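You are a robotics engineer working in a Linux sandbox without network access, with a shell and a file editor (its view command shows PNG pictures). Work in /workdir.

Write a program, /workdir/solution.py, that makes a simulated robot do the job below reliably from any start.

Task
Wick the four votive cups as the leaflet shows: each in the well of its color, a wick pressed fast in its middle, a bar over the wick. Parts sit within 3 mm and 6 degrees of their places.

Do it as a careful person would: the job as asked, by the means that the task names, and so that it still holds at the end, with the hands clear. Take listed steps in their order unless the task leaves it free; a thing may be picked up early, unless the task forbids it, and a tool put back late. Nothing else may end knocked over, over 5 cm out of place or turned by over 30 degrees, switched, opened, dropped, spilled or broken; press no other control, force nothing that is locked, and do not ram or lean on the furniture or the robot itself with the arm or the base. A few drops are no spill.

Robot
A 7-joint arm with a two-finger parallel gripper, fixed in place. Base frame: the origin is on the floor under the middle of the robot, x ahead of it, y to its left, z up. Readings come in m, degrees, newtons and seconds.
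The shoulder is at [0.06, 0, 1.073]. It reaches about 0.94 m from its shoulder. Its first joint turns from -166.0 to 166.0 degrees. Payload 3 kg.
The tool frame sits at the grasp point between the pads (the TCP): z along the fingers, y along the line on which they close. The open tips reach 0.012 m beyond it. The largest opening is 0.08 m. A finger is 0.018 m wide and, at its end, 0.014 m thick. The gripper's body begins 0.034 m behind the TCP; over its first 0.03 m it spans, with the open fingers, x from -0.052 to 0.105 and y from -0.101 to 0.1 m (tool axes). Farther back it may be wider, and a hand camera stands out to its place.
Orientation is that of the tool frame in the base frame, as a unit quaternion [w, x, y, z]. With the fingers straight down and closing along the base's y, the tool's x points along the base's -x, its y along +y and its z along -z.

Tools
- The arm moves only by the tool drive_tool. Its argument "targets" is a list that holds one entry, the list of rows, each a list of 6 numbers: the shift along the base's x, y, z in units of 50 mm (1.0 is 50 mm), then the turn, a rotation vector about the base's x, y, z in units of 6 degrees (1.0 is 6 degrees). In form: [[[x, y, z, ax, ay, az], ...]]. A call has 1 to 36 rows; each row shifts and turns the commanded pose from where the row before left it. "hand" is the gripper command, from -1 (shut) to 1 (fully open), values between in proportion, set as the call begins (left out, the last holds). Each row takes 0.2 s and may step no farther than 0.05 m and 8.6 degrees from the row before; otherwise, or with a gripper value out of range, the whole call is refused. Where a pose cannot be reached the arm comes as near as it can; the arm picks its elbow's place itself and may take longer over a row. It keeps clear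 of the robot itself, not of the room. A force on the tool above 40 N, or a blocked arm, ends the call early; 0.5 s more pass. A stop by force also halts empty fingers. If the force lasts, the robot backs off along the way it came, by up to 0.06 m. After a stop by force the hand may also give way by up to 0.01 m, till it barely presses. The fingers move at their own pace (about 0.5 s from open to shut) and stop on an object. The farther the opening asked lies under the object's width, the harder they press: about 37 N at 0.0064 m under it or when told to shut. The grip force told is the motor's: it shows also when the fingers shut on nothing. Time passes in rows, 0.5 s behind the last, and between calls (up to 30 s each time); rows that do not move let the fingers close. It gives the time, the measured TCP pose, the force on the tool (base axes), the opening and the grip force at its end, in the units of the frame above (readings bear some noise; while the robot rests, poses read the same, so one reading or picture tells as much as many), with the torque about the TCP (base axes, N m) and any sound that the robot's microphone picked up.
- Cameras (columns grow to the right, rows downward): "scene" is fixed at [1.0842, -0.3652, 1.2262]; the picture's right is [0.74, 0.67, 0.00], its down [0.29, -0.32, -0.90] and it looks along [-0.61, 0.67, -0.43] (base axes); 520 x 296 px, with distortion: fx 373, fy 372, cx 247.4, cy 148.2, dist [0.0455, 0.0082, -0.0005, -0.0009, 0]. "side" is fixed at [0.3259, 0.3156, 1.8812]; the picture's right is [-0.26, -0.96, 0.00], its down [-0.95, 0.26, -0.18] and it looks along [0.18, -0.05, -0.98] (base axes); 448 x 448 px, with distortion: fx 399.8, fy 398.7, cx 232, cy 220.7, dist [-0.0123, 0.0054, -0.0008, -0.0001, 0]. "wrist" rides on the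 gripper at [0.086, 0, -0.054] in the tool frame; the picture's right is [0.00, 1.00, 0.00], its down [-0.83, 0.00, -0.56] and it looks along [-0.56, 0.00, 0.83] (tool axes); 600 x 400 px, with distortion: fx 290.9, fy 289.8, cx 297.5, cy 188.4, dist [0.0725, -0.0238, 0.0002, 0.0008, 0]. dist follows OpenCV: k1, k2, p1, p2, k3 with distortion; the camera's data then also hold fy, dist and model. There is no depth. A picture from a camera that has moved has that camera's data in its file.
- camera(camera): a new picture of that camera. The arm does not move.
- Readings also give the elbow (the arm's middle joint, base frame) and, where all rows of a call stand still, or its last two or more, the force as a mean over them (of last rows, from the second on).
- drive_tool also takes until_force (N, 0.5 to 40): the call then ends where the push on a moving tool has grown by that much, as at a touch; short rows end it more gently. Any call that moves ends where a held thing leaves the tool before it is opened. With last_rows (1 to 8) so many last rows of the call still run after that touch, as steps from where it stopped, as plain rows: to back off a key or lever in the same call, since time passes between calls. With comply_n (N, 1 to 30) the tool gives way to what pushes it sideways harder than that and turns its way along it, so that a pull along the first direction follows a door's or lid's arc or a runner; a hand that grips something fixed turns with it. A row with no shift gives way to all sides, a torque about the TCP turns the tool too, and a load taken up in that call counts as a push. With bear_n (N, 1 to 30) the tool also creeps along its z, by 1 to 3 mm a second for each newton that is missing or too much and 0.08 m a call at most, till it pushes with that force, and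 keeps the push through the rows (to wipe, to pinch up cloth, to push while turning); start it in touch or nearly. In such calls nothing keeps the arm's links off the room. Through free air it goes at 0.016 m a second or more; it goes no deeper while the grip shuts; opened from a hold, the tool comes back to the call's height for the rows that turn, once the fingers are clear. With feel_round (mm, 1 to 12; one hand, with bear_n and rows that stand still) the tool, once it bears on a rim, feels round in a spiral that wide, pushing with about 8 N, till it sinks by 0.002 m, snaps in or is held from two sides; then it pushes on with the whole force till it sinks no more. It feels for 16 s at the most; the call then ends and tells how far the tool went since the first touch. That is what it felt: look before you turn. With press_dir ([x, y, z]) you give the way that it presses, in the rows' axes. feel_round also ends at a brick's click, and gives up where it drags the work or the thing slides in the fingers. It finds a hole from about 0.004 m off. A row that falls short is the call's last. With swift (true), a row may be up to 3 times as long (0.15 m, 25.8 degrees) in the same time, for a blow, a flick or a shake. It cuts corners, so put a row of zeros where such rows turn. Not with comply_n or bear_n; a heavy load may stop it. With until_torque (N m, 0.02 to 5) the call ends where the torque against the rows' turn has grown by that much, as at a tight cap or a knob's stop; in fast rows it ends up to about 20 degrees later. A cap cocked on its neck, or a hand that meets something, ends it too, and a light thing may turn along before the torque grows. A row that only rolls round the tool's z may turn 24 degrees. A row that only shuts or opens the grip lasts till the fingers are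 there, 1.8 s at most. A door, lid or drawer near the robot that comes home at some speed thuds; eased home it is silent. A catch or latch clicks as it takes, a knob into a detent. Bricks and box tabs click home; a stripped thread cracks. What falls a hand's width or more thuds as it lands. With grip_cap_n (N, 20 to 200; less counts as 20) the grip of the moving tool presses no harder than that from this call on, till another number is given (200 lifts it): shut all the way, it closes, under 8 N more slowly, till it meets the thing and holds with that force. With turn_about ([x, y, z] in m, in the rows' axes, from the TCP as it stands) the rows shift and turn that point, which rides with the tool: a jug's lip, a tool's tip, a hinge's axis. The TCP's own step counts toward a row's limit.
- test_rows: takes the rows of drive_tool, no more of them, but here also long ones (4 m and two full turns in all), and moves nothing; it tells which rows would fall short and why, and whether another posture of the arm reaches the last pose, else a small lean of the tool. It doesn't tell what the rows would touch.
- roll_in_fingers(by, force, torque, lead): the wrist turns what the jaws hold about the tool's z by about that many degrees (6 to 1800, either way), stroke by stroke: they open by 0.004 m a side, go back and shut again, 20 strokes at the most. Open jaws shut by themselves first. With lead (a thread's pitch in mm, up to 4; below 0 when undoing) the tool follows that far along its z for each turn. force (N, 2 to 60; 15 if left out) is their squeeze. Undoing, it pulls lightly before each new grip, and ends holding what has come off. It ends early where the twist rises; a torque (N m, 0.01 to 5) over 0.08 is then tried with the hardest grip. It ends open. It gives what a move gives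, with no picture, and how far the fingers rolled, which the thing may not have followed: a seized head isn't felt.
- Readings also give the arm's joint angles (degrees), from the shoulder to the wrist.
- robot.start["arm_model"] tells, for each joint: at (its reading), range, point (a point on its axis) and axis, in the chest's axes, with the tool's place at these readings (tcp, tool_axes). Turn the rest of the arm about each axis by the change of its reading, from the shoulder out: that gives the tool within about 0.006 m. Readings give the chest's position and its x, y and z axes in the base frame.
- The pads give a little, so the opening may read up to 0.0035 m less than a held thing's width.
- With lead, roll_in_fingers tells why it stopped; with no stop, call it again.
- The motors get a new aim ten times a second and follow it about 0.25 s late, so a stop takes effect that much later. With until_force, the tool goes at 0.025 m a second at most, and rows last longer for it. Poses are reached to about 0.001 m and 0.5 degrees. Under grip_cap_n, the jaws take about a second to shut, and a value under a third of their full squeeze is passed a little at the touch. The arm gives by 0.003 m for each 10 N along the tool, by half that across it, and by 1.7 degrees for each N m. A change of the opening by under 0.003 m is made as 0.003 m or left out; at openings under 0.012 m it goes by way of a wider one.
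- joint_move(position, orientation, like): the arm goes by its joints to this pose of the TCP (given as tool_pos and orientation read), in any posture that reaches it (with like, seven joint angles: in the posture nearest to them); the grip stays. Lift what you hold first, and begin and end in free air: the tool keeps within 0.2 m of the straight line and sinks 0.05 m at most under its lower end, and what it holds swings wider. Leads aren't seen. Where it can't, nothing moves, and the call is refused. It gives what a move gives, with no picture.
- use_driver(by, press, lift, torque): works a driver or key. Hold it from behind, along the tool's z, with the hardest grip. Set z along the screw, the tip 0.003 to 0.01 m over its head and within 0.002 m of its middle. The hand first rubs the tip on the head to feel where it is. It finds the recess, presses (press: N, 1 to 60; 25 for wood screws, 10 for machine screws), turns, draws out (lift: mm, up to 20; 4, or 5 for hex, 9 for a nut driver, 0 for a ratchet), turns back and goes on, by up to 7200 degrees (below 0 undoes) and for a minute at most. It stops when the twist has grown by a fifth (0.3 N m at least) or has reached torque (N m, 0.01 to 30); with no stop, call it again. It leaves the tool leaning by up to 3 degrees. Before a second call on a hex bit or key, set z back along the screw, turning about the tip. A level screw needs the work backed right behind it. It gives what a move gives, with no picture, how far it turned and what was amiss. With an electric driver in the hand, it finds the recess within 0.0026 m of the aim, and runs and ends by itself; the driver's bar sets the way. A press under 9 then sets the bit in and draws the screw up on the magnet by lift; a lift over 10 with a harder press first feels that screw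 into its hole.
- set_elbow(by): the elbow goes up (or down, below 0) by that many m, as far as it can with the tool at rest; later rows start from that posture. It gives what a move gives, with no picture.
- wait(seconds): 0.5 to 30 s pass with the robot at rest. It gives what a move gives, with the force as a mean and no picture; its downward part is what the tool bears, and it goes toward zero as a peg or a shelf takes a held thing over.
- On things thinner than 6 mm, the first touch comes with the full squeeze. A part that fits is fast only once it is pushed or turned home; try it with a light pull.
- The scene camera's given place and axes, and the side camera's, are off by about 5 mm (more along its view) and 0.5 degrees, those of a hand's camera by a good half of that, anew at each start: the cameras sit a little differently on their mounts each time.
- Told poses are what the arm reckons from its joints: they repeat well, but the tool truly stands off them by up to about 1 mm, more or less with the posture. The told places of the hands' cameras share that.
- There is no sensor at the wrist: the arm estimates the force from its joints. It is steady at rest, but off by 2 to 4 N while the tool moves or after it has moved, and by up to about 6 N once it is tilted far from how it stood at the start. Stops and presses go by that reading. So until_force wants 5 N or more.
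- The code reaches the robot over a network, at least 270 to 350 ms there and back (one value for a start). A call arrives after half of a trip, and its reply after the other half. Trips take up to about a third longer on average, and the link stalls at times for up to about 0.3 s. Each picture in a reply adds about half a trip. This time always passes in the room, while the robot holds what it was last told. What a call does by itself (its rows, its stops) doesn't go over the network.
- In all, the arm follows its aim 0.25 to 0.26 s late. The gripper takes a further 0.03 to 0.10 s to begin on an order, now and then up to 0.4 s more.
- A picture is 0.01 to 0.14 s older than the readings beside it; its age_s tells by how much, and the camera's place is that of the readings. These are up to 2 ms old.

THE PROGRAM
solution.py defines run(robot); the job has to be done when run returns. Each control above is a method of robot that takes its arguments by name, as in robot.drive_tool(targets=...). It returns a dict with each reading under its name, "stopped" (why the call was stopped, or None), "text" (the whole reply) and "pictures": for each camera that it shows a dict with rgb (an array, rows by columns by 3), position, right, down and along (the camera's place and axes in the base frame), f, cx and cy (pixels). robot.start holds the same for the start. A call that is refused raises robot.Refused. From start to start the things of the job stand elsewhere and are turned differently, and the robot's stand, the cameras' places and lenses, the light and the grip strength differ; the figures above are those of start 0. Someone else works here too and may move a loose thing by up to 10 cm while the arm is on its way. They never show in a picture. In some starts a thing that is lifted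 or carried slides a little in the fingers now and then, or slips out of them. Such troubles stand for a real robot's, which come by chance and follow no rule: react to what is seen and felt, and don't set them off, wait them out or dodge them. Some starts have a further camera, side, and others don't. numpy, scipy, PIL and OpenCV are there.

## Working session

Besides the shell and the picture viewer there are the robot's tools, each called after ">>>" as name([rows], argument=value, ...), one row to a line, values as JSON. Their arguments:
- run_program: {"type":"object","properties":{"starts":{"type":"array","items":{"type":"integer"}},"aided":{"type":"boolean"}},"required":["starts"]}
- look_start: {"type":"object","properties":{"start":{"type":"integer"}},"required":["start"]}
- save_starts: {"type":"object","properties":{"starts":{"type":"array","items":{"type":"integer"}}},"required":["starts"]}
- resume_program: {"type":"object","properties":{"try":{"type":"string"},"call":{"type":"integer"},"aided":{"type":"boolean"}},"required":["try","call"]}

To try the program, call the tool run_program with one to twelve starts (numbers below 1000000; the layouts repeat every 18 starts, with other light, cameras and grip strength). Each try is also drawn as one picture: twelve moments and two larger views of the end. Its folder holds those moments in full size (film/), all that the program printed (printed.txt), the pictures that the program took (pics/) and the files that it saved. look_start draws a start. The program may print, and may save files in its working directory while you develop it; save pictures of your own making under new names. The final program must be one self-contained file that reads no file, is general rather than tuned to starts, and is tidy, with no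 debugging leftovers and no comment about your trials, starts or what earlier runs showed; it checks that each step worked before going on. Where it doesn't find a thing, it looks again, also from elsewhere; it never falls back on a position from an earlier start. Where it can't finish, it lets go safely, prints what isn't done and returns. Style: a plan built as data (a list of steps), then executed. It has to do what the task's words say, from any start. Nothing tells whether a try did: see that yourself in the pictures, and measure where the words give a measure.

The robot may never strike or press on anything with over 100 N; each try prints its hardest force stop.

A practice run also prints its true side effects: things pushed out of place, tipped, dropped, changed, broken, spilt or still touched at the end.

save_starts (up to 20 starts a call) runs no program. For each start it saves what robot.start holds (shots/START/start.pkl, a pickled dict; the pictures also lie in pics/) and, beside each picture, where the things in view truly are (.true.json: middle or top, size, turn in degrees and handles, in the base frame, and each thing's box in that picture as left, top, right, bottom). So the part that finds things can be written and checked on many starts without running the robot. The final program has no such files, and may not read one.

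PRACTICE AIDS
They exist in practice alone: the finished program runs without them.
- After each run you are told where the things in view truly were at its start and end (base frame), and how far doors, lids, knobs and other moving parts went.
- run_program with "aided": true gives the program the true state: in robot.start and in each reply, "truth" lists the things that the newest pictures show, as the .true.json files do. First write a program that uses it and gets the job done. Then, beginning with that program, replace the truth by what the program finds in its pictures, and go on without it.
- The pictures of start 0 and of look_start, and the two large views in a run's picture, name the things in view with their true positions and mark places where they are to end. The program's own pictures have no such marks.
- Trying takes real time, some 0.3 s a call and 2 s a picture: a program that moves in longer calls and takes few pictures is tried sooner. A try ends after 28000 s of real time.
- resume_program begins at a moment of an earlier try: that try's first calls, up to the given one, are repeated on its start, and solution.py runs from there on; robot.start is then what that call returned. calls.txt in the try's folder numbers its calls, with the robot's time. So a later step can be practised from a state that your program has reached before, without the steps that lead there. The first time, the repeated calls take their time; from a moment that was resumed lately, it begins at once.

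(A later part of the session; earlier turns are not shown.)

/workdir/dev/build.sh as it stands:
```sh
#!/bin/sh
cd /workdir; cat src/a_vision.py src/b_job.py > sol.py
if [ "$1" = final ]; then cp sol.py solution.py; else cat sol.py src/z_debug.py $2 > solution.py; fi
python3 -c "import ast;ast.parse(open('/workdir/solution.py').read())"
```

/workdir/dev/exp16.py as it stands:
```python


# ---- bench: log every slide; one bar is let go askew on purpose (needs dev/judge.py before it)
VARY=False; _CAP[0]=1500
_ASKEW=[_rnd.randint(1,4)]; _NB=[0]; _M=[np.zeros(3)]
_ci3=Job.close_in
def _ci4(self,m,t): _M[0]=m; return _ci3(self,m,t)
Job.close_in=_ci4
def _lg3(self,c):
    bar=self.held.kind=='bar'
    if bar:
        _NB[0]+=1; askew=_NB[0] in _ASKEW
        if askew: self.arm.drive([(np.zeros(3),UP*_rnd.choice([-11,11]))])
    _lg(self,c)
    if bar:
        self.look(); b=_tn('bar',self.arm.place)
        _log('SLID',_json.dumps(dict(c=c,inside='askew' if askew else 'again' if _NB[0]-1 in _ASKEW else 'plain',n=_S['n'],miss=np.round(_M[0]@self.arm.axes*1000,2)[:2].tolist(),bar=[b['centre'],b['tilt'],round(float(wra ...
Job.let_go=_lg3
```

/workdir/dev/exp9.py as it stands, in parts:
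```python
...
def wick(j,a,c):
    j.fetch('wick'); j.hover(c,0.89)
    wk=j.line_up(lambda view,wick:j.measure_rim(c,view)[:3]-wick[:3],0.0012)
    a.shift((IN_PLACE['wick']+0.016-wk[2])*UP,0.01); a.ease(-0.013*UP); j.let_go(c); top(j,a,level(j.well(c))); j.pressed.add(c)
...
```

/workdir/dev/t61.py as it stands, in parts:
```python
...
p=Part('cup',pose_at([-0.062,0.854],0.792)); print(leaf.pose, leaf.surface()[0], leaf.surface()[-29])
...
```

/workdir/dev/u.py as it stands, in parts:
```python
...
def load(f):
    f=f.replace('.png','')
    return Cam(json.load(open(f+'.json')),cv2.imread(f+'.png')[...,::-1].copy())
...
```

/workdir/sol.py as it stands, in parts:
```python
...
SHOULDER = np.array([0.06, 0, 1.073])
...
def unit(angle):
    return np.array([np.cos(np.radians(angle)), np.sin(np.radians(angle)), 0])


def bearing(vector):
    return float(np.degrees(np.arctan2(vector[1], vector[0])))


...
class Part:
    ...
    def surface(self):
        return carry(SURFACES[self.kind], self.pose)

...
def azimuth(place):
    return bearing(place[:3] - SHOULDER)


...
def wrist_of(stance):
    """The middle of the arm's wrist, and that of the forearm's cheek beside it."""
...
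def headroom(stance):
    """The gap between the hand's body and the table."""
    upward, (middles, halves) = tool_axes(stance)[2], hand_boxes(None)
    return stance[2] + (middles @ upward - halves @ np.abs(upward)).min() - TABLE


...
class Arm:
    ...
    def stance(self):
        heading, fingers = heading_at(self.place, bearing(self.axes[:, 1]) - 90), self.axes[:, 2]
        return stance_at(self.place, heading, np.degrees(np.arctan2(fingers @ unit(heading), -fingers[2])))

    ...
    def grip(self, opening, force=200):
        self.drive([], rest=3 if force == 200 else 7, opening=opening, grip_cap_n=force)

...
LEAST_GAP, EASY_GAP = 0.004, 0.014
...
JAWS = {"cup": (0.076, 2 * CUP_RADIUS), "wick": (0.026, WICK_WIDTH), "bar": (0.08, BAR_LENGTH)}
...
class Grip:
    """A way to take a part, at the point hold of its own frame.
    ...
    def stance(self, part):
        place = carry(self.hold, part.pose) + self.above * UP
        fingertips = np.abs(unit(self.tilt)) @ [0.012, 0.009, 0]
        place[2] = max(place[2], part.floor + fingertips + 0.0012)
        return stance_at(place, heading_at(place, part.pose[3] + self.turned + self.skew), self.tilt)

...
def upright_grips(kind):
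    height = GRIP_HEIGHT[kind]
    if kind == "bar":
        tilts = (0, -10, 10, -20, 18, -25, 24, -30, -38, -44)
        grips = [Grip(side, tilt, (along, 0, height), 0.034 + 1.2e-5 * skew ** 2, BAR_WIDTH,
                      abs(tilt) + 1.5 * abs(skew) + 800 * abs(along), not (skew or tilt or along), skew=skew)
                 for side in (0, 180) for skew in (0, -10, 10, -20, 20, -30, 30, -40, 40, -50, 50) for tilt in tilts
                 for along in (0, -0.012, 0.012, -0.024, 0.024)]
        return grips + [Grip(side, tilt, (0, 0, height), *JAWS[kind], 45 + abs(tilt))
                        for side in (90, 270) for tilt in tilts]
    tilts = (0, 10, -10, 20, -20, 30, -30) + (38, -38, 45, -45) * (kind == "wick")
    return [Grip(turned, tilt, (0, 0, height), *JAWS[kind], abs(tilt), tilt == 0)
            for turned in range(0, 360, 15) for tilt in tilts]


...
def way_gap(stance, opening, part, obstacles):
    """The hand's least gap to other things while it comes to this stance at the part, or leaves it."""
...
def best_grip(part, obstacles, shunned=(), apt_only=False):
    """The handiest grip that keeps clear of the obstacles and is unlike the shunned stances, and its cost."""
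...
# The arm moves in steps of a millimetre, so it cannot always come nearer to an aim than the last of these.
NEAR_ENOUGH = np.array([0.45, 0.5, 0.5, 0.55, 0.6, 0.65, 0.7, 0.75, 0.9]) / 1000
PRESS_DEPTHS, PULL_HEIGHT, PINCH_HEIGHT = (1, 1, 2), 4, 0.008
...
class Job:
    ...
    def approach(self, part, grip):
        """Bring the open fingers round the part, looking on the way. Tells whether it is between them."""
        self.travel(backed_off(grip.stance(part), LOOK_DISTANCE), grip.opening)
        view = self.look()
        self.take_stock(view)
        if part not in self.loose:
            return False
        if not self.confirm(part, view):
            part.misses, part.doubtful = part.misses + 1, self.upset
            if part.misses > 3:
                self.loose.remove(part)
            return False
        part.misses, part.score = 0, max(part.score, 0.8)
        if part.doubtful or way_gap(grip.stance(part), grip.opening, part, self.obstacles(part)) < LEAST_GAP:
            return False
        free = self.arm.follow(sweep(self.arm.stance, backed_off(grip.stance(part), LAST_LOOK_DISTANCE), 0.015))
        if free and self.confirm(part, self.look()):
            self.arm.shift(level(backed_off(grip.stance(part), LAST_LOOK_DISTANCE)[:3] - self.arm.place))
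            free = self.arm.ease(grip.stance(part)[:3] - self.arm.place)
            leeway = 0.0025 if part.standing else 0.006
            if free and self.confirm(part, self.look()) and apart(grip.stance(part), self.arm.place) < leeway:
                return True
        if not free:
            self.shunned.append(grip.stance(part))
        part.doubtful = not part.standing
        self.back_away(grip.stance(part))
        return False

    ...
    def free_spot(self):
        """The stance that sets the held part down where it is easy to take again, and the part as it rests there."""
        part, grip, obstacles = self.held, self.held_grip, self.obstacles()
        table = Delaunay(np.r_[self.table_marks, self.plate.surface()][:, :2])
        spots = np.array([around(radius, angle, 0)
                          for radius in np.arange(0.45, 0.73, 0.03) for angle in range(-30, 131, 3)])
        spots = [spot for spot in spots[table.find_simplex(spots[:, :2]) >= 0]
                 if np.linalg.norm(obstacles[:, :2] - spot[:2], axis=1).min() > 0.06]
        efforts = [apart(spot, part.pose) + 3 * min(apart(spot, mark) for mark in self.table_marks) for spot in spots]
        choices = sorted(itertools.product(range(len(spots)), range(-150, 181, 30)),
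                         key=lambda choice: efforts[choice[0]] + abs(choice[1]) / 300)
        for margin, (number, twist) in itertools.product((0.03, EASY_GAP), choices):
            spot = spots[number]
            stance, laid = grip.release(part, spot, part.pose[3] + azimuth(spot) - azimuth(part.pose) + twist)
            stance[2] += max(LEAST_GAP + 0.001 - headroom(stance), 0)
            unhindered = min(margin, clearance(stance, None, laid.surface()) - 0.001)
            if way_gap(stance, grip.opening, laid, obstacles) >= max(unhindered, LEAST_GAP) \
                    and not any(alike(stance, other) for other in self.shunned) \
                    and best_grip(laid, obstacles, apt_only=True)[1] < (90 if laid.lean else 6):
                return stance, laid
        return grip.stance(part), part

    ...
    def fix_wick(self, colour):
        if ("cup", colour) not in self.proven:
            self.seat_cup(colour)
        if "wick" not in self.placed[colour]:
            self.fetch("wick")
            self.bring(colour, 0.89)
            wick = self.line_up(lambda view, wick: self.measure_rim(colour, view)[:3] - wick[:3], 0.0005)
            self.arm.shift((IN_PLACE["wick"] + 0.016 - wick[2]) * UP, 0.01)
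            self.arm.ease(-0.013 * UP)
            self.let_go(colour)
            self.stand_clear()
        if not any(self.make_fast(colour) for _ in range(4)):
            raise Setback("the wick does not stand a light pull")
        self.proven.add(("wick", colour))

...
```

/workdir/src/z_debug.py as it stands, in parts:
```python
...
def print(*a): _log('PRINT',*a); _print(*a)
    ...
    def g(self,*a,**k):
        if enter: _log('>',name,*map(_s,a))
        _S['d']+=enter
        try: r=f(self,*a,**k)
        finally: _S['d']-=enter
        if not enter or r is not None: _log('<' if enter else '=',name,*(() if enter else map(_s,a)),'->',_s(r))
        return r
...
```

```bash
cd /workdir && cat > dev/t62.py <<'E'
import glob,json,sys,re,numpy as np
sys.path[:0]=['.','dev']
import sol; from sol import *
np.set_printoptions(precision=2,suppress=True,linewidth=200)
R=[]
for d in sorted(glob.glob('runs/0[45]*_*')):
    try: E=json.load(open(d+'/log.json'))
    except Exception: continue
    for l in E:
        a=Arm.__new__(Arm); a.reading=l; s=a.stance; w=wrist_of(s)[0]-SHOULDER; ahead,aside=s[4]*unit(s[3]-bearing(w))[:2]
        if abs(aside)>12 or l['joint angles'][0]>135: R.append([bearing(w),np.hypot(*w[:2]),ahead,aside,l['joint angles'][0]-bearing(w),*l['joint angles']])
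R=np.array(R); print(len(R)); print(R[np.argsort(-R[:,5])][:60:5])
for lo,hi in((-60,-30),(-30,-20),(-20,-12),(12,20),(20,30),(30,60)):
    m=(R[:,3]>=lo)&(R[:,3]<hi); print(lo,hi,m.sum(),np.percentile(R[m,4],[0,10,50,90,100]) if m.any() else '')
for s in([0.1398,0.5037,0.807,29.1,38],[0.1398,0.5037,0.807,-0.9,38]):
    w=wrist_of(np.array(s))[0]-SHOULDER; print(bearing(w),np.hypot(*w[:2]),s[4]*unit(s[3]-bearing(w))[:2])
E
python3 dev/t62.py; grep -h "robot's body" runs/0[45]*/out.txt | sed 's/.*\]\(\) \[\([-0-9., ]*\)\] \[[^]]*\] [0-9.]* /\2 /' | cut -c1-120 | sort | uniq | head -20; grep -l "robot's body" runs/0[45]*/out.txt | tr '\n' ' '
```

```text
1331
[[  34.36    0.56    0.1    -0.06  127.34  161.7   -52.9  -116.8   102.2   -54.3    61.2    61.2 ]
 [  90.86    0.41   -0.      0.01   51.14  142.     14.7   -49.6   137.6    19.9    34.5    65.6 ]
 [  55.99    0.37   -0.22    0.39   84.01  140.    -46.1   -88.2   163.1    30.5   -23.5     8.2 ]
 [  89.98    0.37   -0.04    0.2    48.82  138.8     8.6   -47.    145.9    13.8    28.7    69.1 ]
 [  55.78    0.37   -0.16    0.29   81.52  137.3    25.9   -77.7   142.6    42.2    39.9    30.7 ]
 [  90.97    0.41   -0.04    0.2    45.93  136.9    17.7   -43.5   137.7    24.3    31.3    62.8 ]
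 [  90.9     0.41   -0.      0.01   45.6   136.5    17.4   -43.3   137.9    23.2    31.4    63.5 ]
 [  90.81    0.41    0.     -0.01   44.79  135.6    17.6   -42.5   137.7    23.2    31.2    63.4 ]
 [ 109.84    0.63    0.55  -17.82    6.66  116.5    46.1   -10.7    84.2   -13.2    50.     96.  ]
 [ 112.19    0.56    1.43  -23.84   -1.79  110.4    45.3    -1.5    98.7   -37.2    39.6   113.5 ]
 [ 125.28    0.67  -17.97   13.16  -22.78  102.5    51.5    38.6    66.7   -13.9    86.2    47.2 ]
 [ 100.9     0.67   26.96  -13.16   -1.3    99.6    65.5    -0.6    62.5   -26.     26.8    45.4 ]]
-60 -30 10 [-12.3  -11.81  -2.33   6.76   9.02]
-30 -20 48 [-138.23  -36.86  -12.24    5.61    9.14]
-20 -12 201 [-46.04 -32.58 -16.03  -0.11  29.25]
12 20 440 [-43.82 -18.81  -0.46  14.24  42.09]
20 30 273 [-41.68 -14.38  -1.42  16.5   32.53]
30 60 5 [-19.81 -19.54 -18.04 -17.8  -17.7 ]
90.5955914284313 0.3586623825312754 [ 18.13 -33.39]
94.9645533735825 0.4210111097960635 [ -3.88 -37.8 ]
-0.1452, 0.3883, 0.9999 [143.8, -11.6, -24.7, 140.8, -9.1, 55.1, -21.5]
-0.1855, 0.3204, 0.9381 [36.7, 73.8, 100.3, 142.4, -70.5, 92.6, 9.5]
-0.4657, 0.4002, 0.9315 [106.8, 58.8, 59.1, 71.9, -41.8, 95.0, 20.6]
-0.4658, 0.4006, 0.9322 [106.7, 59.2, 59.7, 71.5, -42.5, 95.6, 21.0]
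-0.5062, 0.3593, 0.9536 [105.9, 55.9, 60.5, 76.5, -33.7, 85.9, 51.8]
-0.5704, 0.3001, 0.927 [113.2, 80.9, 85.9, 62.7, -61.5, 100.8, 63.1]
-0.5706, 0.554, 0.9837 [112.3, 78.6, 82.2, 44.4, -81.0, 78.4, 18.1]
-0.5707, 0.2999, 0.9246 [113.2, 81.2, 85.9, 62.8, -61.7, 100.6, 63.1]
-0.5816, 0.366, 0.9318 [105.7, 54.8, 59.7, 89.1, -59.3, 54.0, 33.9]
-0.588, 0.3593, 0.9277 [105.9, 56.5, 60.9, 88.6, -61.7, 54.6, 34.9]
-0.5881, 0.3604, 0.9273 [106.1, 56.7, 60.9, 88.3, -61.6, 54.9, 34.6]
-0.5893, 0.3588, 0.9275 [106.1, 56.7, 60.9, 88.5, -61.7, 54.5, 34.7]
-0.5894, 0.3593, 0.9276 [106.3, 56.7, 60.8, 88.0, -60.9, 54.8, 34.2]
-0.5894, 0.3596, 0.9268 [106.4, 56.7, 60.7, 88.0, -61.3, 54.8, 34.0]
-0.6361, 0.4287, 0.975 [112.9, 79.8, 86.4, 58.9, -85.5, 78.3, 23.6]
-0.6376, 0.4289, 0.9592 [113.3, 80.9, 85.7, 58.7, -86.1, 77.4, 24.1]
-0.6378, 0.4283, 0.9559 [113.3, 81.2, 85.7, 58.7, -86.2, 77.3, 24.1]
0.1388, 0.5029, 0.8694 [144.4, 23.7, -60.7, 141.3, -60.6, 13.9, 118.2]
0.139, 0.5042, 0.8706 [144.9, 24.0, -61.4, 141.3, -60.8, 13.3, 118.1]
0.1391, 0.5041, 0.8703 [145.0, 24.1, -61.4, 141.3, -61.0, 13.4, 118.7]
runs/040_start83/out.txt runs/043_start121/out.txt runs/044_start122/out.txt runs/045_start120/out.txt runs/045_start122/out.txt runs/045_start128/out.txt runs/046_start140/out.txt runs/051_start158/out.txt runs/056_start212/out.txt runs/057_start230/out.txt runs/059_start248/out.txt 
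```

```bash
cd /workdir && cp src/a_vision.py dev/a_vision_v11.py && cp src/b_job.py dev/b_job_v11.py && cat > dev/edit15.py <<'E'
def sub(f,a,b):
    s=open(f).read(); assert s.count(a)==1,(a,s.count(a)); open(f,'w').write(s.replace(a,b))
A,B='src/a_vision.py','src/b_job.py'
sub(B,'''    tilts = (0, 10, -10, 20, -20, 30, -30) + (38, -38, 45, -45) * (kind == "wick")
    return [Grip(turned, tilt, (0, 0, height), *JAWS[kind], abs(tilt), tilt == 0)
            for turned in range(0, 360, 15) for tilt in tilts]
''','''    tilts = (0, 10, -10, 20, -20, 28, -28, 35, -35, 40, -40, 45, -45, -50)
    return [Grip(turned, tilt, (0, 0, height), *JAWS[kind], abs(tilt), tilt == 0, above=0.005 * (kind == "cup" and tilt > 20))
            for turned in range(0, 360, 10) for tilt in tilts]
''')
sub(B,'''    return [Grip(turned, tilt, (0, 0, height), *JAWS[kind], abs(tilt), tilt == 0, above=0.005 * (kind == "cup" and tilt > 20))
''','''    return [Grip(turned, tilt, (0, 0, height + 0.005 * (kind == "cup" and tilt > 20)), *JAWS[kind], abs(tilt), not tilt)
''')
sub(B,"leeway = 0.0025 if part.standing else 0.006","leeway = 0.0025 if part.standing and grip.apt else 0.006")
sub(B,"np.array([0.45, 0.5, 0.5, 0.55, 0.6, 0.65, 0.7, 0.75, 0.9]) / 1000","np.array([0.45, 0.5, 0.5, 0.55, 0.6, 0.6, 0.65, 0.65, 0.68, 0.7, 0.7, 0.72, 0.75, 0.8, 0.9]) / 1000")
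sub(B,"[:3] - wick[:3], 0.0005)","[:3] - wick[:3], 0.0002)")
sub(B,'''        for margin, (number, twist) in itertools.product((0.03, EASY_GAP), choices):
''','''        for (margin, sideways), (number, twist) in itertools.product(((0.03, 22), (EASY_GAP, 90)), choices):
''')
sub(B,'''            stance[2] += max(LEAST_GAP + 0.001 - headroom(stance), 0)
''','''            if abs(stance[4] * unit(stance[3] - azimuth(spot))[1]) > sideways:  # that would swing the elbow far out
                continue
            stance[2] += max(LEAST_GAP + 0.001 - headroom(stance), 0)
''')
E
python3 dev/edit15.py && sh dev/build.sh final; awk 'length>120{print FNR": "$0}' sol.py
(time python3 dev/t60.py cup 24) 2>&1 | grep -v "^$\|user\|sys" & (time python3 dev/t60.py wickbar 8) 2>&1 | grep -v "^$\|user\|sys"; wait; cat >> dev/t61.py <<'E'
obs=np.concatenate([x.surface() for x in seats+[plate,leaf]])
for dx in(-0.003,0,0.003,0.006):
    q=Part('cup',p.pose+[dx,0,0,0,0,0]); g,c=best_grip(q,obs); print(g,c,g and way_gap(g.stance(q),g.opening,q,obs))
E
python3 dev/t61.py | tail -4; grep -n "pick_up <\(cup\|wick\)" runs/05*/out.txt | grep -o " t-\?[0-9]*+0" | sort | uniq -c
```

```text
[(('bar', 'apt'), 436), (('bar', 'move'), 72), (('bar', 'none'), 2), (('bar', 'tight'), 2), (('wick', 'apt'), 321), (('wick', 'move'), 89), (('wick', 'none'), 1)]
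[(5, 'bar', 1, 0.89, 0.05, 0.17), (5, 'bar', 1, 0.89, 0.07, 0.16), (17, 'wick', 2, 0.9, 0.04, 0.09)]
real	0m36.511s
[(('cup', 'apt'), 1274), (('cup', 'move'), 154), (('cup', 'none'), 6), (('cup', 'tight'), 2)]
[(1, 'cup', 1, 0.85, 0.05, 0.19), (1, 'cup', 1, 0.86, 0.09, 0.22), (7, 'cup', 2, 0.89, 0.2, 0.21), (8, 'cup', 0, 0.89, 0.2, 0.33), (13, 'cup', 2, 0.89, 0.2, 0.25), (13, 'cup', 2, 0.89, 0.15, 0.2)]
real	0m42.898s
Grip(turned=70, tilt=28, hold=(0, 0, -0.007), opening=0.076, width=0.056, cost=28, apt=False, tipping=0, skew=0, above=0) 63.104840367647746 0.013845064738455723
Grip(turned=70, tilt=28, hold=(0, 0, -0.007), opening=0.076, width=0.056, cost=28, apt=False, tipping=0, skew=0, above=0) 73.18332809568977 0.012218442255287435
Grip(turned=60, tilt=35, hold=(0, 0, -0.007), opening=0.076, width=0.056, cost=35, apt=False, tipping=0, skew=0, above=0) 77.98543440555046 0.012625643688965904
Grip(turned=60, tilt=35, hold=(0, 0, -0.007), opening=0.076, width=0.056, cost=35, apt=False, tipping=0, skew=0, above=0) 77.97884995057139 0.012625643688965904
      3  t-10+0
      5  t-20+0
      2  t-30+0
    774  t0+0
     38  t10+0
     16  t20+0
      9  t30+0
      4  t38+0
```

```bash
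cd /workdir && printf '\n_ASKEW[:]=[-5]\n' > dev/noaskew.py && sh dev/build.sh x "dev/judge.py dev/exp16.py dev/noaskew.py"
```

```text
(no output)
```

>>> run_program(starts=[248,251,254,256,257,258,259,260,261,262,263,264], aided=true)

```text
start 248: the program ran to its end; ended at 950 s after 553 calls; force stops 0; side effects: vt wick1 on the floor; vt bar1 on the floor; vt cup green on the floor; vt wick2 on the floor; vt bar2 on the floor; vt wick3 on the floor; picture: runs/060_start248/film.png
truly, at the start (base frame, m): pouring plate middle [0.314, 0.509, 0.75], turned -94.0 degrees; white votive cup middle [0.055, 0.381, 0.766], turned -141.0 degrees; votive wick middle [0.479, 0.561, 0.777], turned -14.0 degrees; centering bar middle [0.466, 0.478, 0.747], turned -43.0 degrees; green votive cup middle [0.126, 0.502, 0.766], turned -54.0 degrees; votive wick middle [0.518, 0.601, 0.777], turned -11.0 degrees; centering bar middle [0.593, 0.514, 0.747], turned 83.0 degrees; blue votive cup middle [-0.115, 0.622, 0.766], turned 120.0 degrees; votive wick middle [0.607, 0.696, 0.777], turned -14.0 degrees; centering bar middle [0.548, 0.409, 0.747], turned 85.0 degrees; red votive cup middle [-0.06, 0.371, 0.766], turned -66.0 degrees; votive wick middle [0.718, 0.456, 0.777], turned 4.0 degrees; centering bar middle [0.639, 0.372, 0.747], turned 51.0 degrees
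truly, at the end (base frame, m): pouring plate middle [0.314, 0.509, 0.75], turned -94.0 degrees; white votive cup middle [-3.046, -11.925, -59.993], turned -176.0 degrees; votive wick middle [0.486, -0.265, 0.038], turned 68.0 degrees; centering bar middle [1.036, -0.328, 0.007], turned 48.0 degrees; green votive cup middle [0.231, -0.358, 0.028], turned 6.0 degrees; votive wick middle [0.374, -0.403, 0.005], turned -106.0 degrees; centering bar middle [0.325, -0.433, 0.007], turned 65.0 degrees; blue votive cup middle [-7.051, -11.952, -59.974], turned 150.0 degrees; votive wick middle [1.409, -0.502, 0.005], turned -12.0 degrees; centering bar middle [0.45, -0.337, 0.007], turned -61.0 degrees; red votive cup middle [0.78, -0.036, 0.028], turned 91.0 degrees; votive wick middle [0.439, -0.113, 0.037], turned 169.0 degrees; centering bar middle [0.483, -0.266, 0.011], turned -152.0 degrees
truly, parts that move: blue mailer right inner wall turns from 90 (shut) to 0 (open) degrees: 0 at the start, 0 to 0 on the way, 0 at the end
All four cups are wicked.

start 251: the program ran to its end; ended at 897 s after 523 calls; force stops 0; side effects: vt cup white on the floor; vt wick1 on the floor; vt bar1 on the floor; vt wick2 on the floor; vt bar2 on the floor; vt cup blue on the floor; picture: runs/060_start251/film.png
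truly, at the start (base frame, m): pouring plate middle [0.188, 0.715, 0.75], turned -5.0 degrees; white votive cup middle [0.026, 0.554, 0.766], turned -26.0 degrees; votive wick middle [0.344, 0.601, 0.777], turned 6.0 degrees; centering bar middle [0.325, 0.501, 0.747], turned -173.0 degrees; green votive cup middle [0.166, 0.536, 0.766], turned -82.0 degrees; votive wick middle [0.398, 0.744, 0.777], turned -20.0 degrees; centering bar middle [0.466, 0.584, 0.747], turned 122.0 degrees; blue votive cup middle [-0.067, 0.758, 0.766], turned -103.0 degrees; votive wick middle [0.444, 0.764, 0.777], turned 19.0 degrees; centering bar middle [0.472, 0.478, 0.747], turned 100.0 degrees; red votive cup middle [-0.2, 0.47, 0.766], turned -63.0 degrees; votive wick middle [0.489, 0.736, 0.777], turned -83.0 degrees; centering bar middle [0.532, 0.548, 0.747], turned 88.0 degrees
truly, at the end (base frame, m): pouring plate middle [0.188, 0.715, 0.75], turned -5.0 degrees; white votive cup middle [0.716, -0.619, 0.027], turned -63.0 degrees; votive wick middle [0.7, -0.626, 0.028], turned -63.0 degrees; centering bar middle [0.394, -0.49, 0.008], turned 123.0 degrees; green votive cup middle [-5.2, -11.826, -59.991], turned -42.0 degrees; votive wick middle [0.544, 0.386, 0.005], turned -1.0 degrees; centering bar middle [0.609, -0.446, 0.008], turned -106.0 degrees; blue votive cup middle [0.637, -0.304, 0.028], turned -109.0 degrees; votive wick middle [0.122, -0.397, 0.005], turned 64.0 degrees; centering bar middle [0.955, 0.383, 0.007], turned -4.0 degrees; red votive cup middle [0.557, -0.261, 0.028], turned -100.0 degrees; votive wick middle [0.621, -0.298, 0.028], turned -109.0 degrees; centering bar middle [0.034, -0.23, 0.054], turned -48.0 degrees
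truly, parts that move: blue mailer right inner wall turns from 90 (shut) to 0 (open) degrees: 0 at the start, 0 to 0 on the way, 0 at the end
All four cups are wicked.

start 254: the program ran to its end; ended at 953 s after 537 calls; force stops 0; side effects: vt cup white on the floor; vt wick1 on the floor; vt bar1 on the floor; vt wick2 on the floor; vt bar2 on the floor; vt wick3 on the floor; picture: runs/060_start254/film.png
truly, at the start (base frame, m): pouring plate middle [0.31, 0.586, 0.75], turned -139.0 degrees; white votive cup middle [0.185, 0.658, 0.766], turned -85.0 degrees; votive wick middle [0.48, 0.448, 0.777], turned 171.0 degrees; centering bar middle [0.407, 0.47, 0.747], turned 150.0 degrees; green votive cup middle [0.11, 0.576, 0.766], turned 19.0 degrees; votive wick middle [0.541, 0.441, 0.777], turned 87.0 degrees; centering bar middle [0.617, 0.508, 0.747], turned -142.0 degrees; blue votive cup middle [0.028, 0.644, 0.766], turned 163.0 degrees; votive wick middle [0.721, 0.342, 0.777], turned -60.0 degrees; centering bar middle [0.67, 0.463, 0.747], turned -103.0 degrees; red votive cup middle [0.109, 0.736, 0.766], turned 79.0 degrees; votive wick middle [0.693, 0.29, 0.777], turned -7.0 degrees; centering bar middle [0.518, 0.128, 0.747], turned 28.0 degrees
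truly, at the end (base frame, m): pouring plate middle [0.311, 0.584, 0.75], turned -140.0 degrees; white votive cup middle [1.807, -0.738, 0.027], turned 149.0 degrees; votive wick middle [0.463, -0.228, 0.005], turned -70.0 degrees; centering bar middle [0.275, 0.061, 0.007], turned 107.0 degrees; green votive cup middle [-12.228, -4.5, -59.995], turned -12.0 degrees; votive wick middle [0.19, -0.426, 0.005], turned -88.0 degrees; centering bar middle [0.667, 0.202, 0.007], turned -139.0 degrees; blue votive cup middle [-13.644, -3.086, -59.995], turned 169.0 degrees; votive wick middle [0.442, 0.278, 0.005], turned 136.0 degrees; centering bar middle [1.643, -0.4, 0.027], turned 39.0 degrees; red votive cup middle [-15.063, -1.672, -59.993], turned 176.0 degrees; votive wick middle [1.66, -0.407, 0.021], turned -117.0 degrees; centering bar middle [0.358, -0.352, 0.007], turned 140.0 degrees
truly, parts that move: blue mailer right inner wall turns from 90 (shut) to 0 (open) degrees: 0 at the start, 0 to 0 on the way, 0 at the end
red cup: the cup slipped out of the fingers
All four cups are wicked.

start 256: the program ran to its end; ended at 990 s after 573 calls; force stops 0; side effects: vt cup white on the floor; vt wick1 on the floor; vt bar1 on the floor; vt cup green on the floor; vt wick2 on the floor; vt bar2 on the floor; picture: runs/060_start256/film.png
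truly, at the start (base frame, m): pouring plate middle [0.011, 0.654, 0.75], turned 1.0 degrees; white votive cup middle [-0.153, 0.51, 0.766], turned 112.0 degrees; votive wick middle [0.274, 0.728, 0.777], turned 17.0 degrees; centering bar middle [0.361, 0.532, 0.747], turned 109.0 degrees; green votive cup middle [0.26, 0.593, 0.766], turned -113.0 degrees; votive wick middle [0.299, 0.528, 0.777], turned -14.0 degrees; centering bar middle [0.389, 0.724, 0.747], turned 25.0 degrees; blue votive cup middle [-0.057, 0.419, 0.766], turned 61.0 degrees; votive wick middle [0.439, 0.579, 0.777], turned 26.0 degrees; centering bar middle [0.433, 0.412, 0.747], turned 128.0 degrees; red votive cup middle [0.099, 0.507, 0.766], turned -19.0 degrees; votive wick middle [0.533, 0.517, 0.777], turned 75.0 degrees; centering bar middle [0.543, 0.405, 0.747], turned 93.0 degrees
truly, at the end (base frame, m): pouring plate middle [0.013, 0.652, 0.75], turned 1.0 degrees; white votive cup middle [0.755, -0.315, 0.026], turned -75.0 degrees; votive wick middle [0.482, 0.117, 0.015], turned 158.0 degrees; centering bar middle [0.878, -0.547, 0.008], turned -170.0 degrees; green votive cup middle [0.572, -0.137, 0.031], turned 33.0 degrees; votive wick middle [0.988, -0.788, 0.005], turned -178.0 degrees; centering bar middle [0.487, 0.135, 0.017], turned 152.0 degrees; blue votive cup middle [-7.208, -11.876, -59.995], turned 28.0 degrees; votive wick middle [0.578, -0.148, 0.018], turned 33.0 degrees; centering bar middle [0.491, 0.226, 0.009], turned -112.0 degrees; red votive cup middle [-9.209, -11.876, -59.997], turned 18.0 degrees; votive wick middle [0.507, 0.225, 0.032], turned 126.0 degrees; centering bar middle [0.491, -0.298, 0.007], turned -105.0 degrees
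truly, parts that move: blue mailer right inner wall turns from 90 (shut) to 0 (open) degrees: 0 at the start, 0 to 0 on the way, 0 at the end
All four cups are wicked.

start 257: the program ran to its end; ended at 953 s after 570 calls; force stops 0; side effects: vt cup white on the floor; vt bar1 on the floor; vt cup green on the floor; vt wick2 on the floor; vt bar2 on the floor; vt wick3 on the floor; picture: runs/060_start257/film.png
truly, at the start (base frame, m): pouring plate middle [0.165, 0.588, 0.75], turned -165.0 degrees; white votive cup middle [-0.24, 0.633, 0.766], turned 113.0 degrees; votive wick middle [0.309, 0.722, 0.777], turned -15.0 degrees; centering bar middle [0.415, 0.501, 0.747], turned 90.0 degrees; green votive cup middle [-0.125, 0.729, 0.766], turned -5.0 degrees; votive wick middle [0.408, 0.68, 0.777], turned 7.0 degrees; centering bar middle [0.473, 0.764, 0.747], turned -55.0 degrees; blue votive cup middle [-0.301, 0.519, 0.766], turned 59.0 degrees; votive wick middle [0.408, 0.642, 0.777], turned -3.0 degrees; centering bar middle [0.468, 0.554, 0.747], turned -66.0 degrees; red votive cup middle [-0.085, 0.543, 0.766], turned -170.0 degrees; votive wick middle [0.456, 0.656, 0.777], turned -35.0 degrees; centering bar middle [0.518, 0.459, 0.747], turned 110.0 degrees
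truly, at the end (base frame, m): pouring plate middle [0.165, 0.588, 0.75], turned -165.0 degrees; white votive cup middle [0.758, -0.43, 0.027], turned -18.0 degrees; votive wick middle [0.548, -0.446, 0.101], turned -23.0 degrees; centering bar middle [0.925, -0.292, 0.007], turned 10.0 degrees; green votive cup middle [1.017, -0.257, 0.028], turned -5.0 degrees; votive wick middle [0.523, -0.085, 0.037], turned -17.0 degrees; centering bar middle [0.491, 0.023, 0.009], turned -172.0 degrees; blue votive cup middle [-7.203, -11.871, -60.009], turned -7.0 degrees; votive wick middle [0.457, -0.015, 0.006], turned -57.0 degrees; centering bar middle [0.524, -0.084, 0.011], turned -108.0 degrees; red votive cup middle [-9.207, -11.821, -59.996], turned -174.0 degrees; votive wick middle [0.877, -0.403, 0.005], turned 172.0 degrees; centering bar middle [1.246, 0.008, 0.007], turned 3.0 degrees
truly, parts that move: blue mailer right inner wall turns from 90 (shut) to 0 (open) degrees: 0 at the start, 0 to 0 on the way, 0 at the end
All four cups are wicked.

start 258: the program ran to its end; ended at 970 s after 563 calls; force stops 0; side effects: vt cup white on the floor; vt wick1 on the floor; vt bar1 on the floor; vt wick2 on the floor; vt bar2 on the floor; vt cup blue on the floor; picture: runs/060_start258/film.png
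truly, at the start (base frame, m): pouring plate middle [0.263, 0.59, 0.75], turned 83.0 degrees; white votive cup middle [-0.205, 0.556, 0.766], turned -34.0 degrees; votive wick middle [0.433, 0.571, 0.777], turned -24.0 degrees; centering bar middle [0.118, 0.645, 0.747], turned -75.0 degrees; green votive cup middle [-0.121, 0.665, 0.766], turned -124.0 degrees; votive wick middle [0.381, 0.567, 0.777], turned -9.0 degrees; centering bar middle [0.437, 0.503, 0.747], turned 90.0 degrees; blue votive cup middle [-0.089, 0.494, 0.766], turned 103.0 degrees; votive wick middle [0.401, 0.728, 0.777], turned -13.0 degrees; centering bar middle [0.438, 0.63, 0.747], turned 12.0 degrees; red votive cup middle [0.007, 0.52, 0.766], turned -14.0 degrees; votive wick middle [0.453, 0.674, 0.777], turned 20.0 degrees; centering bar middle [0.549, 0.481, 0.747], turned 44.0 degrees
truly, at the end (base frame, m): pouring plate middle [0.263, 0.59, 0.75], turned 83.0 degrees; white votive cup middle [0.495, -0.381, 0.027], turned -26.0 degrees; votive wick middle [0.514, -0.092, 0.005], turned -164.0 degrees; centering bar middle [0.465, -0.241, 0.007], turned -123.0 degrees; green votive cup middle [-5.199, -11.825, -59.995], turned -173.0 degrees; votive wick middle [0.572, 0.019, 0.008], turned 34.0 degrees; centering bar middle [0.243, 0.014, 0.008], turned 90.0 degrees; blue votive cup middle [1.062, -0.312, 0.028], turned 151.0 degrees; votive wick middle [0.47, -0.189, 0.011], turned 99.0 degrees; centering bar middle [0.564, 0.031, 0.008], turned -152.0 degrees; red votive cup middle [0.286, -0.033, 0.026], turned -18.0 degrees; votive wick middle [0.446, -0.417, 0.005], turned -136.0 degrees; centering bar middle [0.209, -0.273, 0.007], turned 121.0 degrees
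truly, parts that move: blue mailer right inner wall turns from 90 (shut) to 0 (open) degrees: 0 at the start, 0 to 0 on the way, 0 at the end
All four cups are wicked.

start 259: the program ran to its end; ended at 1081 s after 622 calls; force stops 0; side effects: vt cup white on the floor; vt wick1 on the floor; vt bar1 on the floor; vt cup green on the floor; vt wick2 on the floor; vt bar2 on the floor; picture: runs/060_start259/film.png
truly, at the start (base frame, m): pouring plate middle [0.511, 0.427, 0.75], turned -45.0 degrees; white votive cup middle [0.393, 0.386, 0.766], turned -175.0 degrees; votive wick middle [0.703, 0.414, 0.777], turned -35.0 degrees; centering bar middle [0.681, 0.462, 0.747], turned -117.0 degrees; green votive cup middle [0.546, 0.564, 0.766], turned -4.0 degrees; votive wick middle [0.697, 0.285, 0.777], turned -52.0 degrees; centering bar middle [0.635, 0.204, 0.747], turned -75.0 degrees; blue votive cup middle [0.434, 0.716, 0.766], turned -163.0 degrees; votive wick middle [0.721, 0.335, 0.777], turned -59.0 degrees; centering bar middle [0.658, 0.088, 0.747], turned -101.0 degrees; red votive cup middle [0.163, 0.624, 0.766], turned 100.0 degrees; votive wick middle [0.707, 0.222, 0.777], turned -13.0 degrees; centering bar middle [0.756, 0.136, 0.747], turned 46.0 degrees
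truly, at the end (base frame, m): pouring plate middle [0.511, 0.427, 0.75], turned -45.0 degrees; white votive cup middle [0.289, -0.771, 0.026], turned 39.0 degrees; votive wick middle [0.35, -0.519, 0.005], turned -79.0 degrees; centering bar middle [0.518, -0.155, 0.007], turned -2.0 degrees; green votive cup middle [0.122, -0.238, 0.027], turned -64.0 degrees; votive wick middle [0.506, -0.227, 0.005], turned -158.0 degrees; centering bar middle [0.392, -0.274, 0.023], turned 146.0 degrees; blue votive cup middle [-13.493, -3.16, -59.996], turned 156.0 degrees; votive wick middle [0.447, -0.451, 0.005], turned 123.0 degrees; centering bar middle [0.469, -0.717, 0.008], turned -89.0 degrees; red votive cup middle [0.875, -0.497, 0.028], turned -23.0 degrees; votive wick middle [0.381, -0.281, 0.02], turned -67.0 degrees; centering bar middle [0.548, -0.721, 0.008], turned 37.0 degrees
truly, parts that move: blue mailer right inner wall turns from 90 (shut) to 0 (open) degrees: 0 at the start, 0 to 0 on the way, 0 at the end
All four cups are wicked.

start 260: the program ran to its end; ended at 1064 s after 622 calls; force stops 0; side effects: vt wick1 on the floor; vt bar1 on the floor; vt cup green on the floor; vt wick2 on the floor; vt cup blue on the floor; vt wick3 on the floor; picture: runs/060_start260/film.png
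truly, at the start (base frame, m): pouring plate middle [0.07, 0.605, 0.75], turned 32.0 degrees; white votive cup middle [-0.237, 0.749, 0.766], turned 43.0 degrees; votive wick middle [0.256, 0.78, 0.777], turned -15.0 degrees; centering bar middle [0.282, 0.592, 0.747], turned 105.0 degrees; green votive cup middle [-0.187, 0.563, 0.766], turned -122.0 degrees; votive wick middle [0.312, 0.759, 0.777], turned -26.0 degrees; centering bar middle [0.319, 0.481, 0.747], turned 119.0 degrees; blue votive cup middle [-0.305, 0.489, 0.766], turned 6.0 degrees; votive wick middle [0.389, 0.803, 0.777], turned -4.0 degrees; centering bar middle [0.366, 0.565, 0.747], turned -38.0 degrees; red votive cup middle [-0.272, 0.654, 0.766], turned 6.0 degrees; votive wick middle [0.365, 0.705, 0.777], turned -20.0 degrees; centering bar middle [0.463, 0.595, 0.747], turned -104.0 degrees
truly, at the end (base frame, m): pouring plate middle [0.07, 0.605, 0.75], turned 32.0 degrees; white votive cup middle [-3.303, -11.823, -59.995], turned -1.0 degrees; votive wick middle [0.58, -0.131, 0.005], turned 110.0 degrees; centering bar middle [0.517, 0.003, 0.015], turned -56.0 degrees; green votive cup middle [0.571, 0.203, 0.027], turned -170.0 degrees; votive wick middle [0.641, 0.9, 0.005], turned -158.0 degrees; centering bar middle [1.073, -0.799, 0.107], turned -26.0 degrees; blue votive cup middle [1.01, 0.073, 0.028], turned 17.0 degrees; votive wick middle [0.54, 0.025, 0.01], turned 44.0 degrees; centering bar middle [0.24, 0.105, 0.007], turned -66.0 degrees; red votive cup middle [-9.3, -11.865, -59.983], turned -2.0 degrees; votive wick middle [0.455, 0.295, 0.005], turned 38.0 degrees; centering bar middle [0.6, 0.226, 0.007], turned -80.0 degrees
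truly, parts that move: blue mailer right inner wall turns from 90 (shut) to 0 (open) degrees: 0 at the start, 0 to 0 on the way, 0 at the end
wick in the red cup: the wick does not sit right in the fingers
All four cups are wicked.

start 261: the program ran to its end; ended at 942 s after 555 calls; force stops 0; side effects: vt wick1 on the floor; vt bar1 on the floor; vt cup green on the floor; vt wick2 on the floor; vt bar2 on the floor; vt cup blue on the floor; picture: runs/060_start261/film.png
truly, at the start (base frame, m): pouring plate middle [0.341, 0.551, 0.75], turned -161.0 degrees; white votive cup middle [0.154, 0.75, 0.766], turned -28.0 degrees; votive wick middle [0.504, 0.486, 0.777], turned -151.0 degrees; centering bar middle [0.376, 0.355, 0.747], turned 65.0 degrees; green votive cup middle [0.094, 0.622, 0.766], turned 23.0 degrees; votive wick middle [0.515, 0.337, 0.777], turned -25.0 degrees; centering bar middle [0.435, 0.27, 0.747], turned 16.0 degrees; blue votive cup middle [0.034, 0.758, 0.766], turned 179.0 degrees; votive wick middle [0.572, 0.466, 0.777], turned -63.0 degrees; centering bar middle [0.635, 0.51, 0.747], turned -13.0 degrees; red votive cup middle [0.289, 0.768, 0.766], turned -89.0 degrees; votive wick middle [0.545, 0.304, 0.777], turned 144.0 degrees; centering bar middle [0.5, 0.245, 0.747], turned -162.0 degrees
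truly, at the end (base frame, m): pouring plate middle [0.341, 0.551, 0.75], turned -161.0 degrees; white votive cup middle [-10.885, -5.844, -59.997], turned -14.0 degrees; votive wick middle [0.514, -0.022, 0.009], turned -132.0 degrees; centering bar middle [0.447, -0.126, 0.008], turned 21.0 degrees; green votive cup middle [0.569, -0.027, 0.027], turned -135.0 degrees; votive wick middle [0.707, -0.562, 0.005], turned -125.0 degrees; centering bar middle [0.573, -0.85, 0.007], turned 96.0 degrees; blue votive cup middle [0.368, -1.466, 0.027], turned 71.0 degrees; votive wick middle [0.401, -0.201, 0.005], turned -74.0 degrees; centering bar middle [0.502, -0.023, 0.008], turned 84.0 degrees; red votive cup middle [0.527, -0.106, 0.03], turned 8.0 degrees; votive wick middle [0.524, -0.078, 0.009], turned -6.0 degrees; centering bar middle [0.523, -0.067, 0.008], turned 10.0 degrees
truly, parts that move: blue mailer right inner wall turns from 90 (shut) to 0 (open) degrees: 0 at the start, 0 to 0 on the way, 0 at the end
wick in the blue cup: the wick slipped out of the fingers
All four cups are wicked.

start 262: the program ran to its end; ended at 923 s after 580 calls; force stops 0; side effects: vt cup white on the floor; vt wick1 on the floor; vt bar1 on the floor; vt wick2 on the floor; vt bar2 on the floor; vt cup blue on the floor; picture: runs/060_start262/film.png
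truly, at the start (base frame, m): pouring plate middle [0.378, 0.42, 0.75], turned -124.0 degrees; white votive cup middle [0.3, 0.601, 0.766], turned -44.0 degrees; votive wick middle [0.499, 0.205, 0.777], turned 46.0 degrees; centering bar middle [0.595, 0.359, 0.747], turned 33.0 degrees; green votive cup middle [0.2, 0.558, 0.766], turned -153.0 degrees; votive wick middle [0.579, 0.263, 0.777], turned -54.0 degrees; centering bar middle [0.65, 0.314, 0.747], turned 119.0 degrees; blue votive cup middle [0.199, 0.716, 0.766], turned 154.0 degrees; votive wick middle [0.709, 0.206, 0.777], turned -15.0 degrees; centering bar middle [0.603, 0.178, 0.747], turned -58.0 degrees; red votive cup middle [0.442, 0.266, 0.766], turned -133.0 degrees; votive wick middle [0.769, 0.123, 0.777], turned -105.0 degrees; centering bar middle [0.564, 0.029, 0.747], turned -166.0 degrees
truly, at the end (base frame, m): pouring plate middle [0.378, 0.42, 0.75], turned -124.0 degrees; white votive cup middle [0.281, -0.364, 0.026], turned -165.0 degrees; votive wick middle [0.141, -1.008, 0.005], turned 18.0 degrees; centering bar middle [0.283, -0.7, 0.007], turned -120.0 degrees; green votive cup middle [-12.152, -4.645, -59.99], turned 170.0 degrees; votive wick middle [0.743, 0.278, 0.005], turned 38.0 degrees; centering bar middle [0.369, -0.07, 0.007], turned 172.0 degrees; blue votive cup middle [0.343, -0.343, 0.027], turned -2.0 degrees; votive wick middle [0.4, -0.334, 0.027], turned -176.0 degrees; centering bar middle [0.639, -0.238, 0.007], turned 162.0 degrees; red votive cup middle [0.399, -0.316, 0.027], turned -176.0 degrees; votive wick middle [0.343, -0.36, 0.027], turned 178.0 degrees; centering bar middle [0.236, -0.868, 0.007], turned -41.0 degrees
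truly, parts that move: blue mailer right inner wall turns from 90 (shut) to 0 (open) degrees: 0 at the start, 0 to 0 on the way, 0 at the end
All four cups are wicked.

start 263: the program ran to its end; ended at 922 s after 554 calls; force stops 0; side effects: vt wick1 on the floor; vt bar1 on the floor; vt cup green on the floor; vt wick2 on the floor; vt bar2 on the floor; vt wick3 on the floor; picture: runs/060_start263/film.png
truly, at the start (base frame, m): pouring plate middle [0.128, 0.572, 0.75], turned -6.0 degrees; white votive cup middle [-0.071, 0.416, 0.766], turned -59.0 degrees; votive wick middle [0.335, 0.539, 0.777], turned 8.0 degrees; centering bar middle [0.312, 0.434, 0.747], turned -142.0 degrees; green votive cup middle [-0.122, 0.599, 0.766], turned -139.0 degrees; votive wick middle [0.413, 0.54, 0.777], turned -149.0 degrees; centering bar middle [0.369, 0.45, 0.747], turned 90.0 degrees; blue votive cup middle [-0.252, 0.621, 0.766], turned 95.0 degrees; votive wick middle [0.384, 0.703, 0.777], turned 6.0 degrees; centering bar middle [0.474, 0.659, 0.747], turned -62.0 degrees; red votive cup middle [0.131, 0.432, 0.766], turned -148.0 degrees; votive wick middle [0.394, 0.629, 0.777], turned 15.0 degrees; centering bar middle [0.476, 0.377, 0.747], turned 91.0 degrees
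truly, at the end (base frame, m): pouring plate middle [0.128, 0.572, 0.75], turned -6.0 degrees; white votive cup middle [-3.253, -11.925, -59.994], turned -44.0 degrees; votive wick middle [0.46, -0.001, 0.025], turned 120.0 degrees; centering bar middle [0.491, 0.11, 0.009], turned 158.0 degrees; green votive cup middle [0.579, -0.468, 0.026], turned -80.0 degrees; votive wick middle [0.617, -0.174, 0.005], turned -13.0 degrees; centering bar middle [0.455, 0.007, 0.018], turned 63.0 degrees; blue votive cup middle [-7.254, -11.925, -60.007], turned -20.0 degrees; votive wick middle [0.592, 0.243, 0.037], turned 127.0 degrees; centering bar middle [0.731, -0.437, 0.007], turned 144.0 degrees; red votive cup middle [-9.256, -11.925, -59.995], turned -152.0 degrees; votive wick middle [0.456, -0.022, 0.005], turned 22.0 degrees; centering bar middle [0.572, 0.265, 0.007], turned -176.0 degrees
truly, parts that move: blue mailer right inner wall turns from 90 (shut) to 0 (open) degrees: 0 at the start, 0 to 0 on the way, 0 at the end
wick in the red cup: the wick does not sit right in the fingers
All four cups are wicked.

start 264: the program ran to its end; ended at 819 s after 500 calls; force stops 0; side effects: vt cup white on the floor; vt wick1 on the floor; vt bar1 on the floor; vt wick2 on the floor; vt bar2 on the floor; vt cup blue on the floor; picture: runs/060_start264/film.png
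truly, at the start (base frame, m): pouring plate middle [0.016, 0.619, 0.75], turned -79.0 degrees; white votive cup middle [-0.274, 0.671, 0.766], turned 142.0 degrees; votive wick middle [0.156, 0.679, 0.777], turned 160.0 degrees; centering bar middle [0.273, 0.581, 0.747], turned -15.0 degrees; green votive cup middle [-0.153, 0.484, 0.766], turned 32.0 degrees; votive wick middle [0.261, 0.635, 0.777], turned 6.0 degrees; centering bar middle [0.251, 0.496, 0.747], turned 56.0 degrees; blue votive cup middle [-0.309, 0.47, 0.766], turned -48.0 degrees; votive wick middle [0.317, 0.661, 0.777], turned 14.0 degrees; centering bar middle [0.345, 0.546, 0.747], turned 102.0 degrees; red votive cup middle [-0.169, 0.577, 0.766], turned -145.0 degrees; votive wick middle [0.362, 0.657, 0.777], turned -164.0 degrees; centering bar middle [0.438, 0.592, 0.747], turned 46.0 degrees
truly, at the end (base frame, m): pouring plate middle [0.016, 0.619, 0.75], turned -79.0 degrees; white votive cup middle [0.645, -0.212, 0.028], turned -168.0 degrees; votive wick middle [0.676, -0.68, 0.005], turned 29.0 degrees; centering bar middle [0.695, 0.075, 0.007], turned 35.0 degrees; green votive cup middle [-5.314, -11.824, -59.997], turned 22.0 degrees; votive wick middle [0.522, 0.053, 0.005], turned -57.0 degrees; centering bar middle [0.227, 0.101, 0.008], turned 176.0 degrees; blue votive cup middle [0.725, -0.731, 0.028], turned 104.0 degrees; votive wick middle [0.741, -0.023, 0.005], turned -13.0 degrees; centering bar middle [1.154, -0.354, 0.008], turned 69.0 degrees; red votive cup middle [0.698, -0.145, 0.026], turned -30.0 degrees; votive wick middle [0.606, -0.076, 0.005], turned -120.0 degrees; centering bar middle [0.51, -0.319, 0.007], turned 163.0 degrees
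truly, parts that move: blue mailer right inner wall turns from 90 (shut) to 0 (open) degrees: 0 at the start, 0 to 0 on the way, 0 at the end
All four cups are wicked.
```

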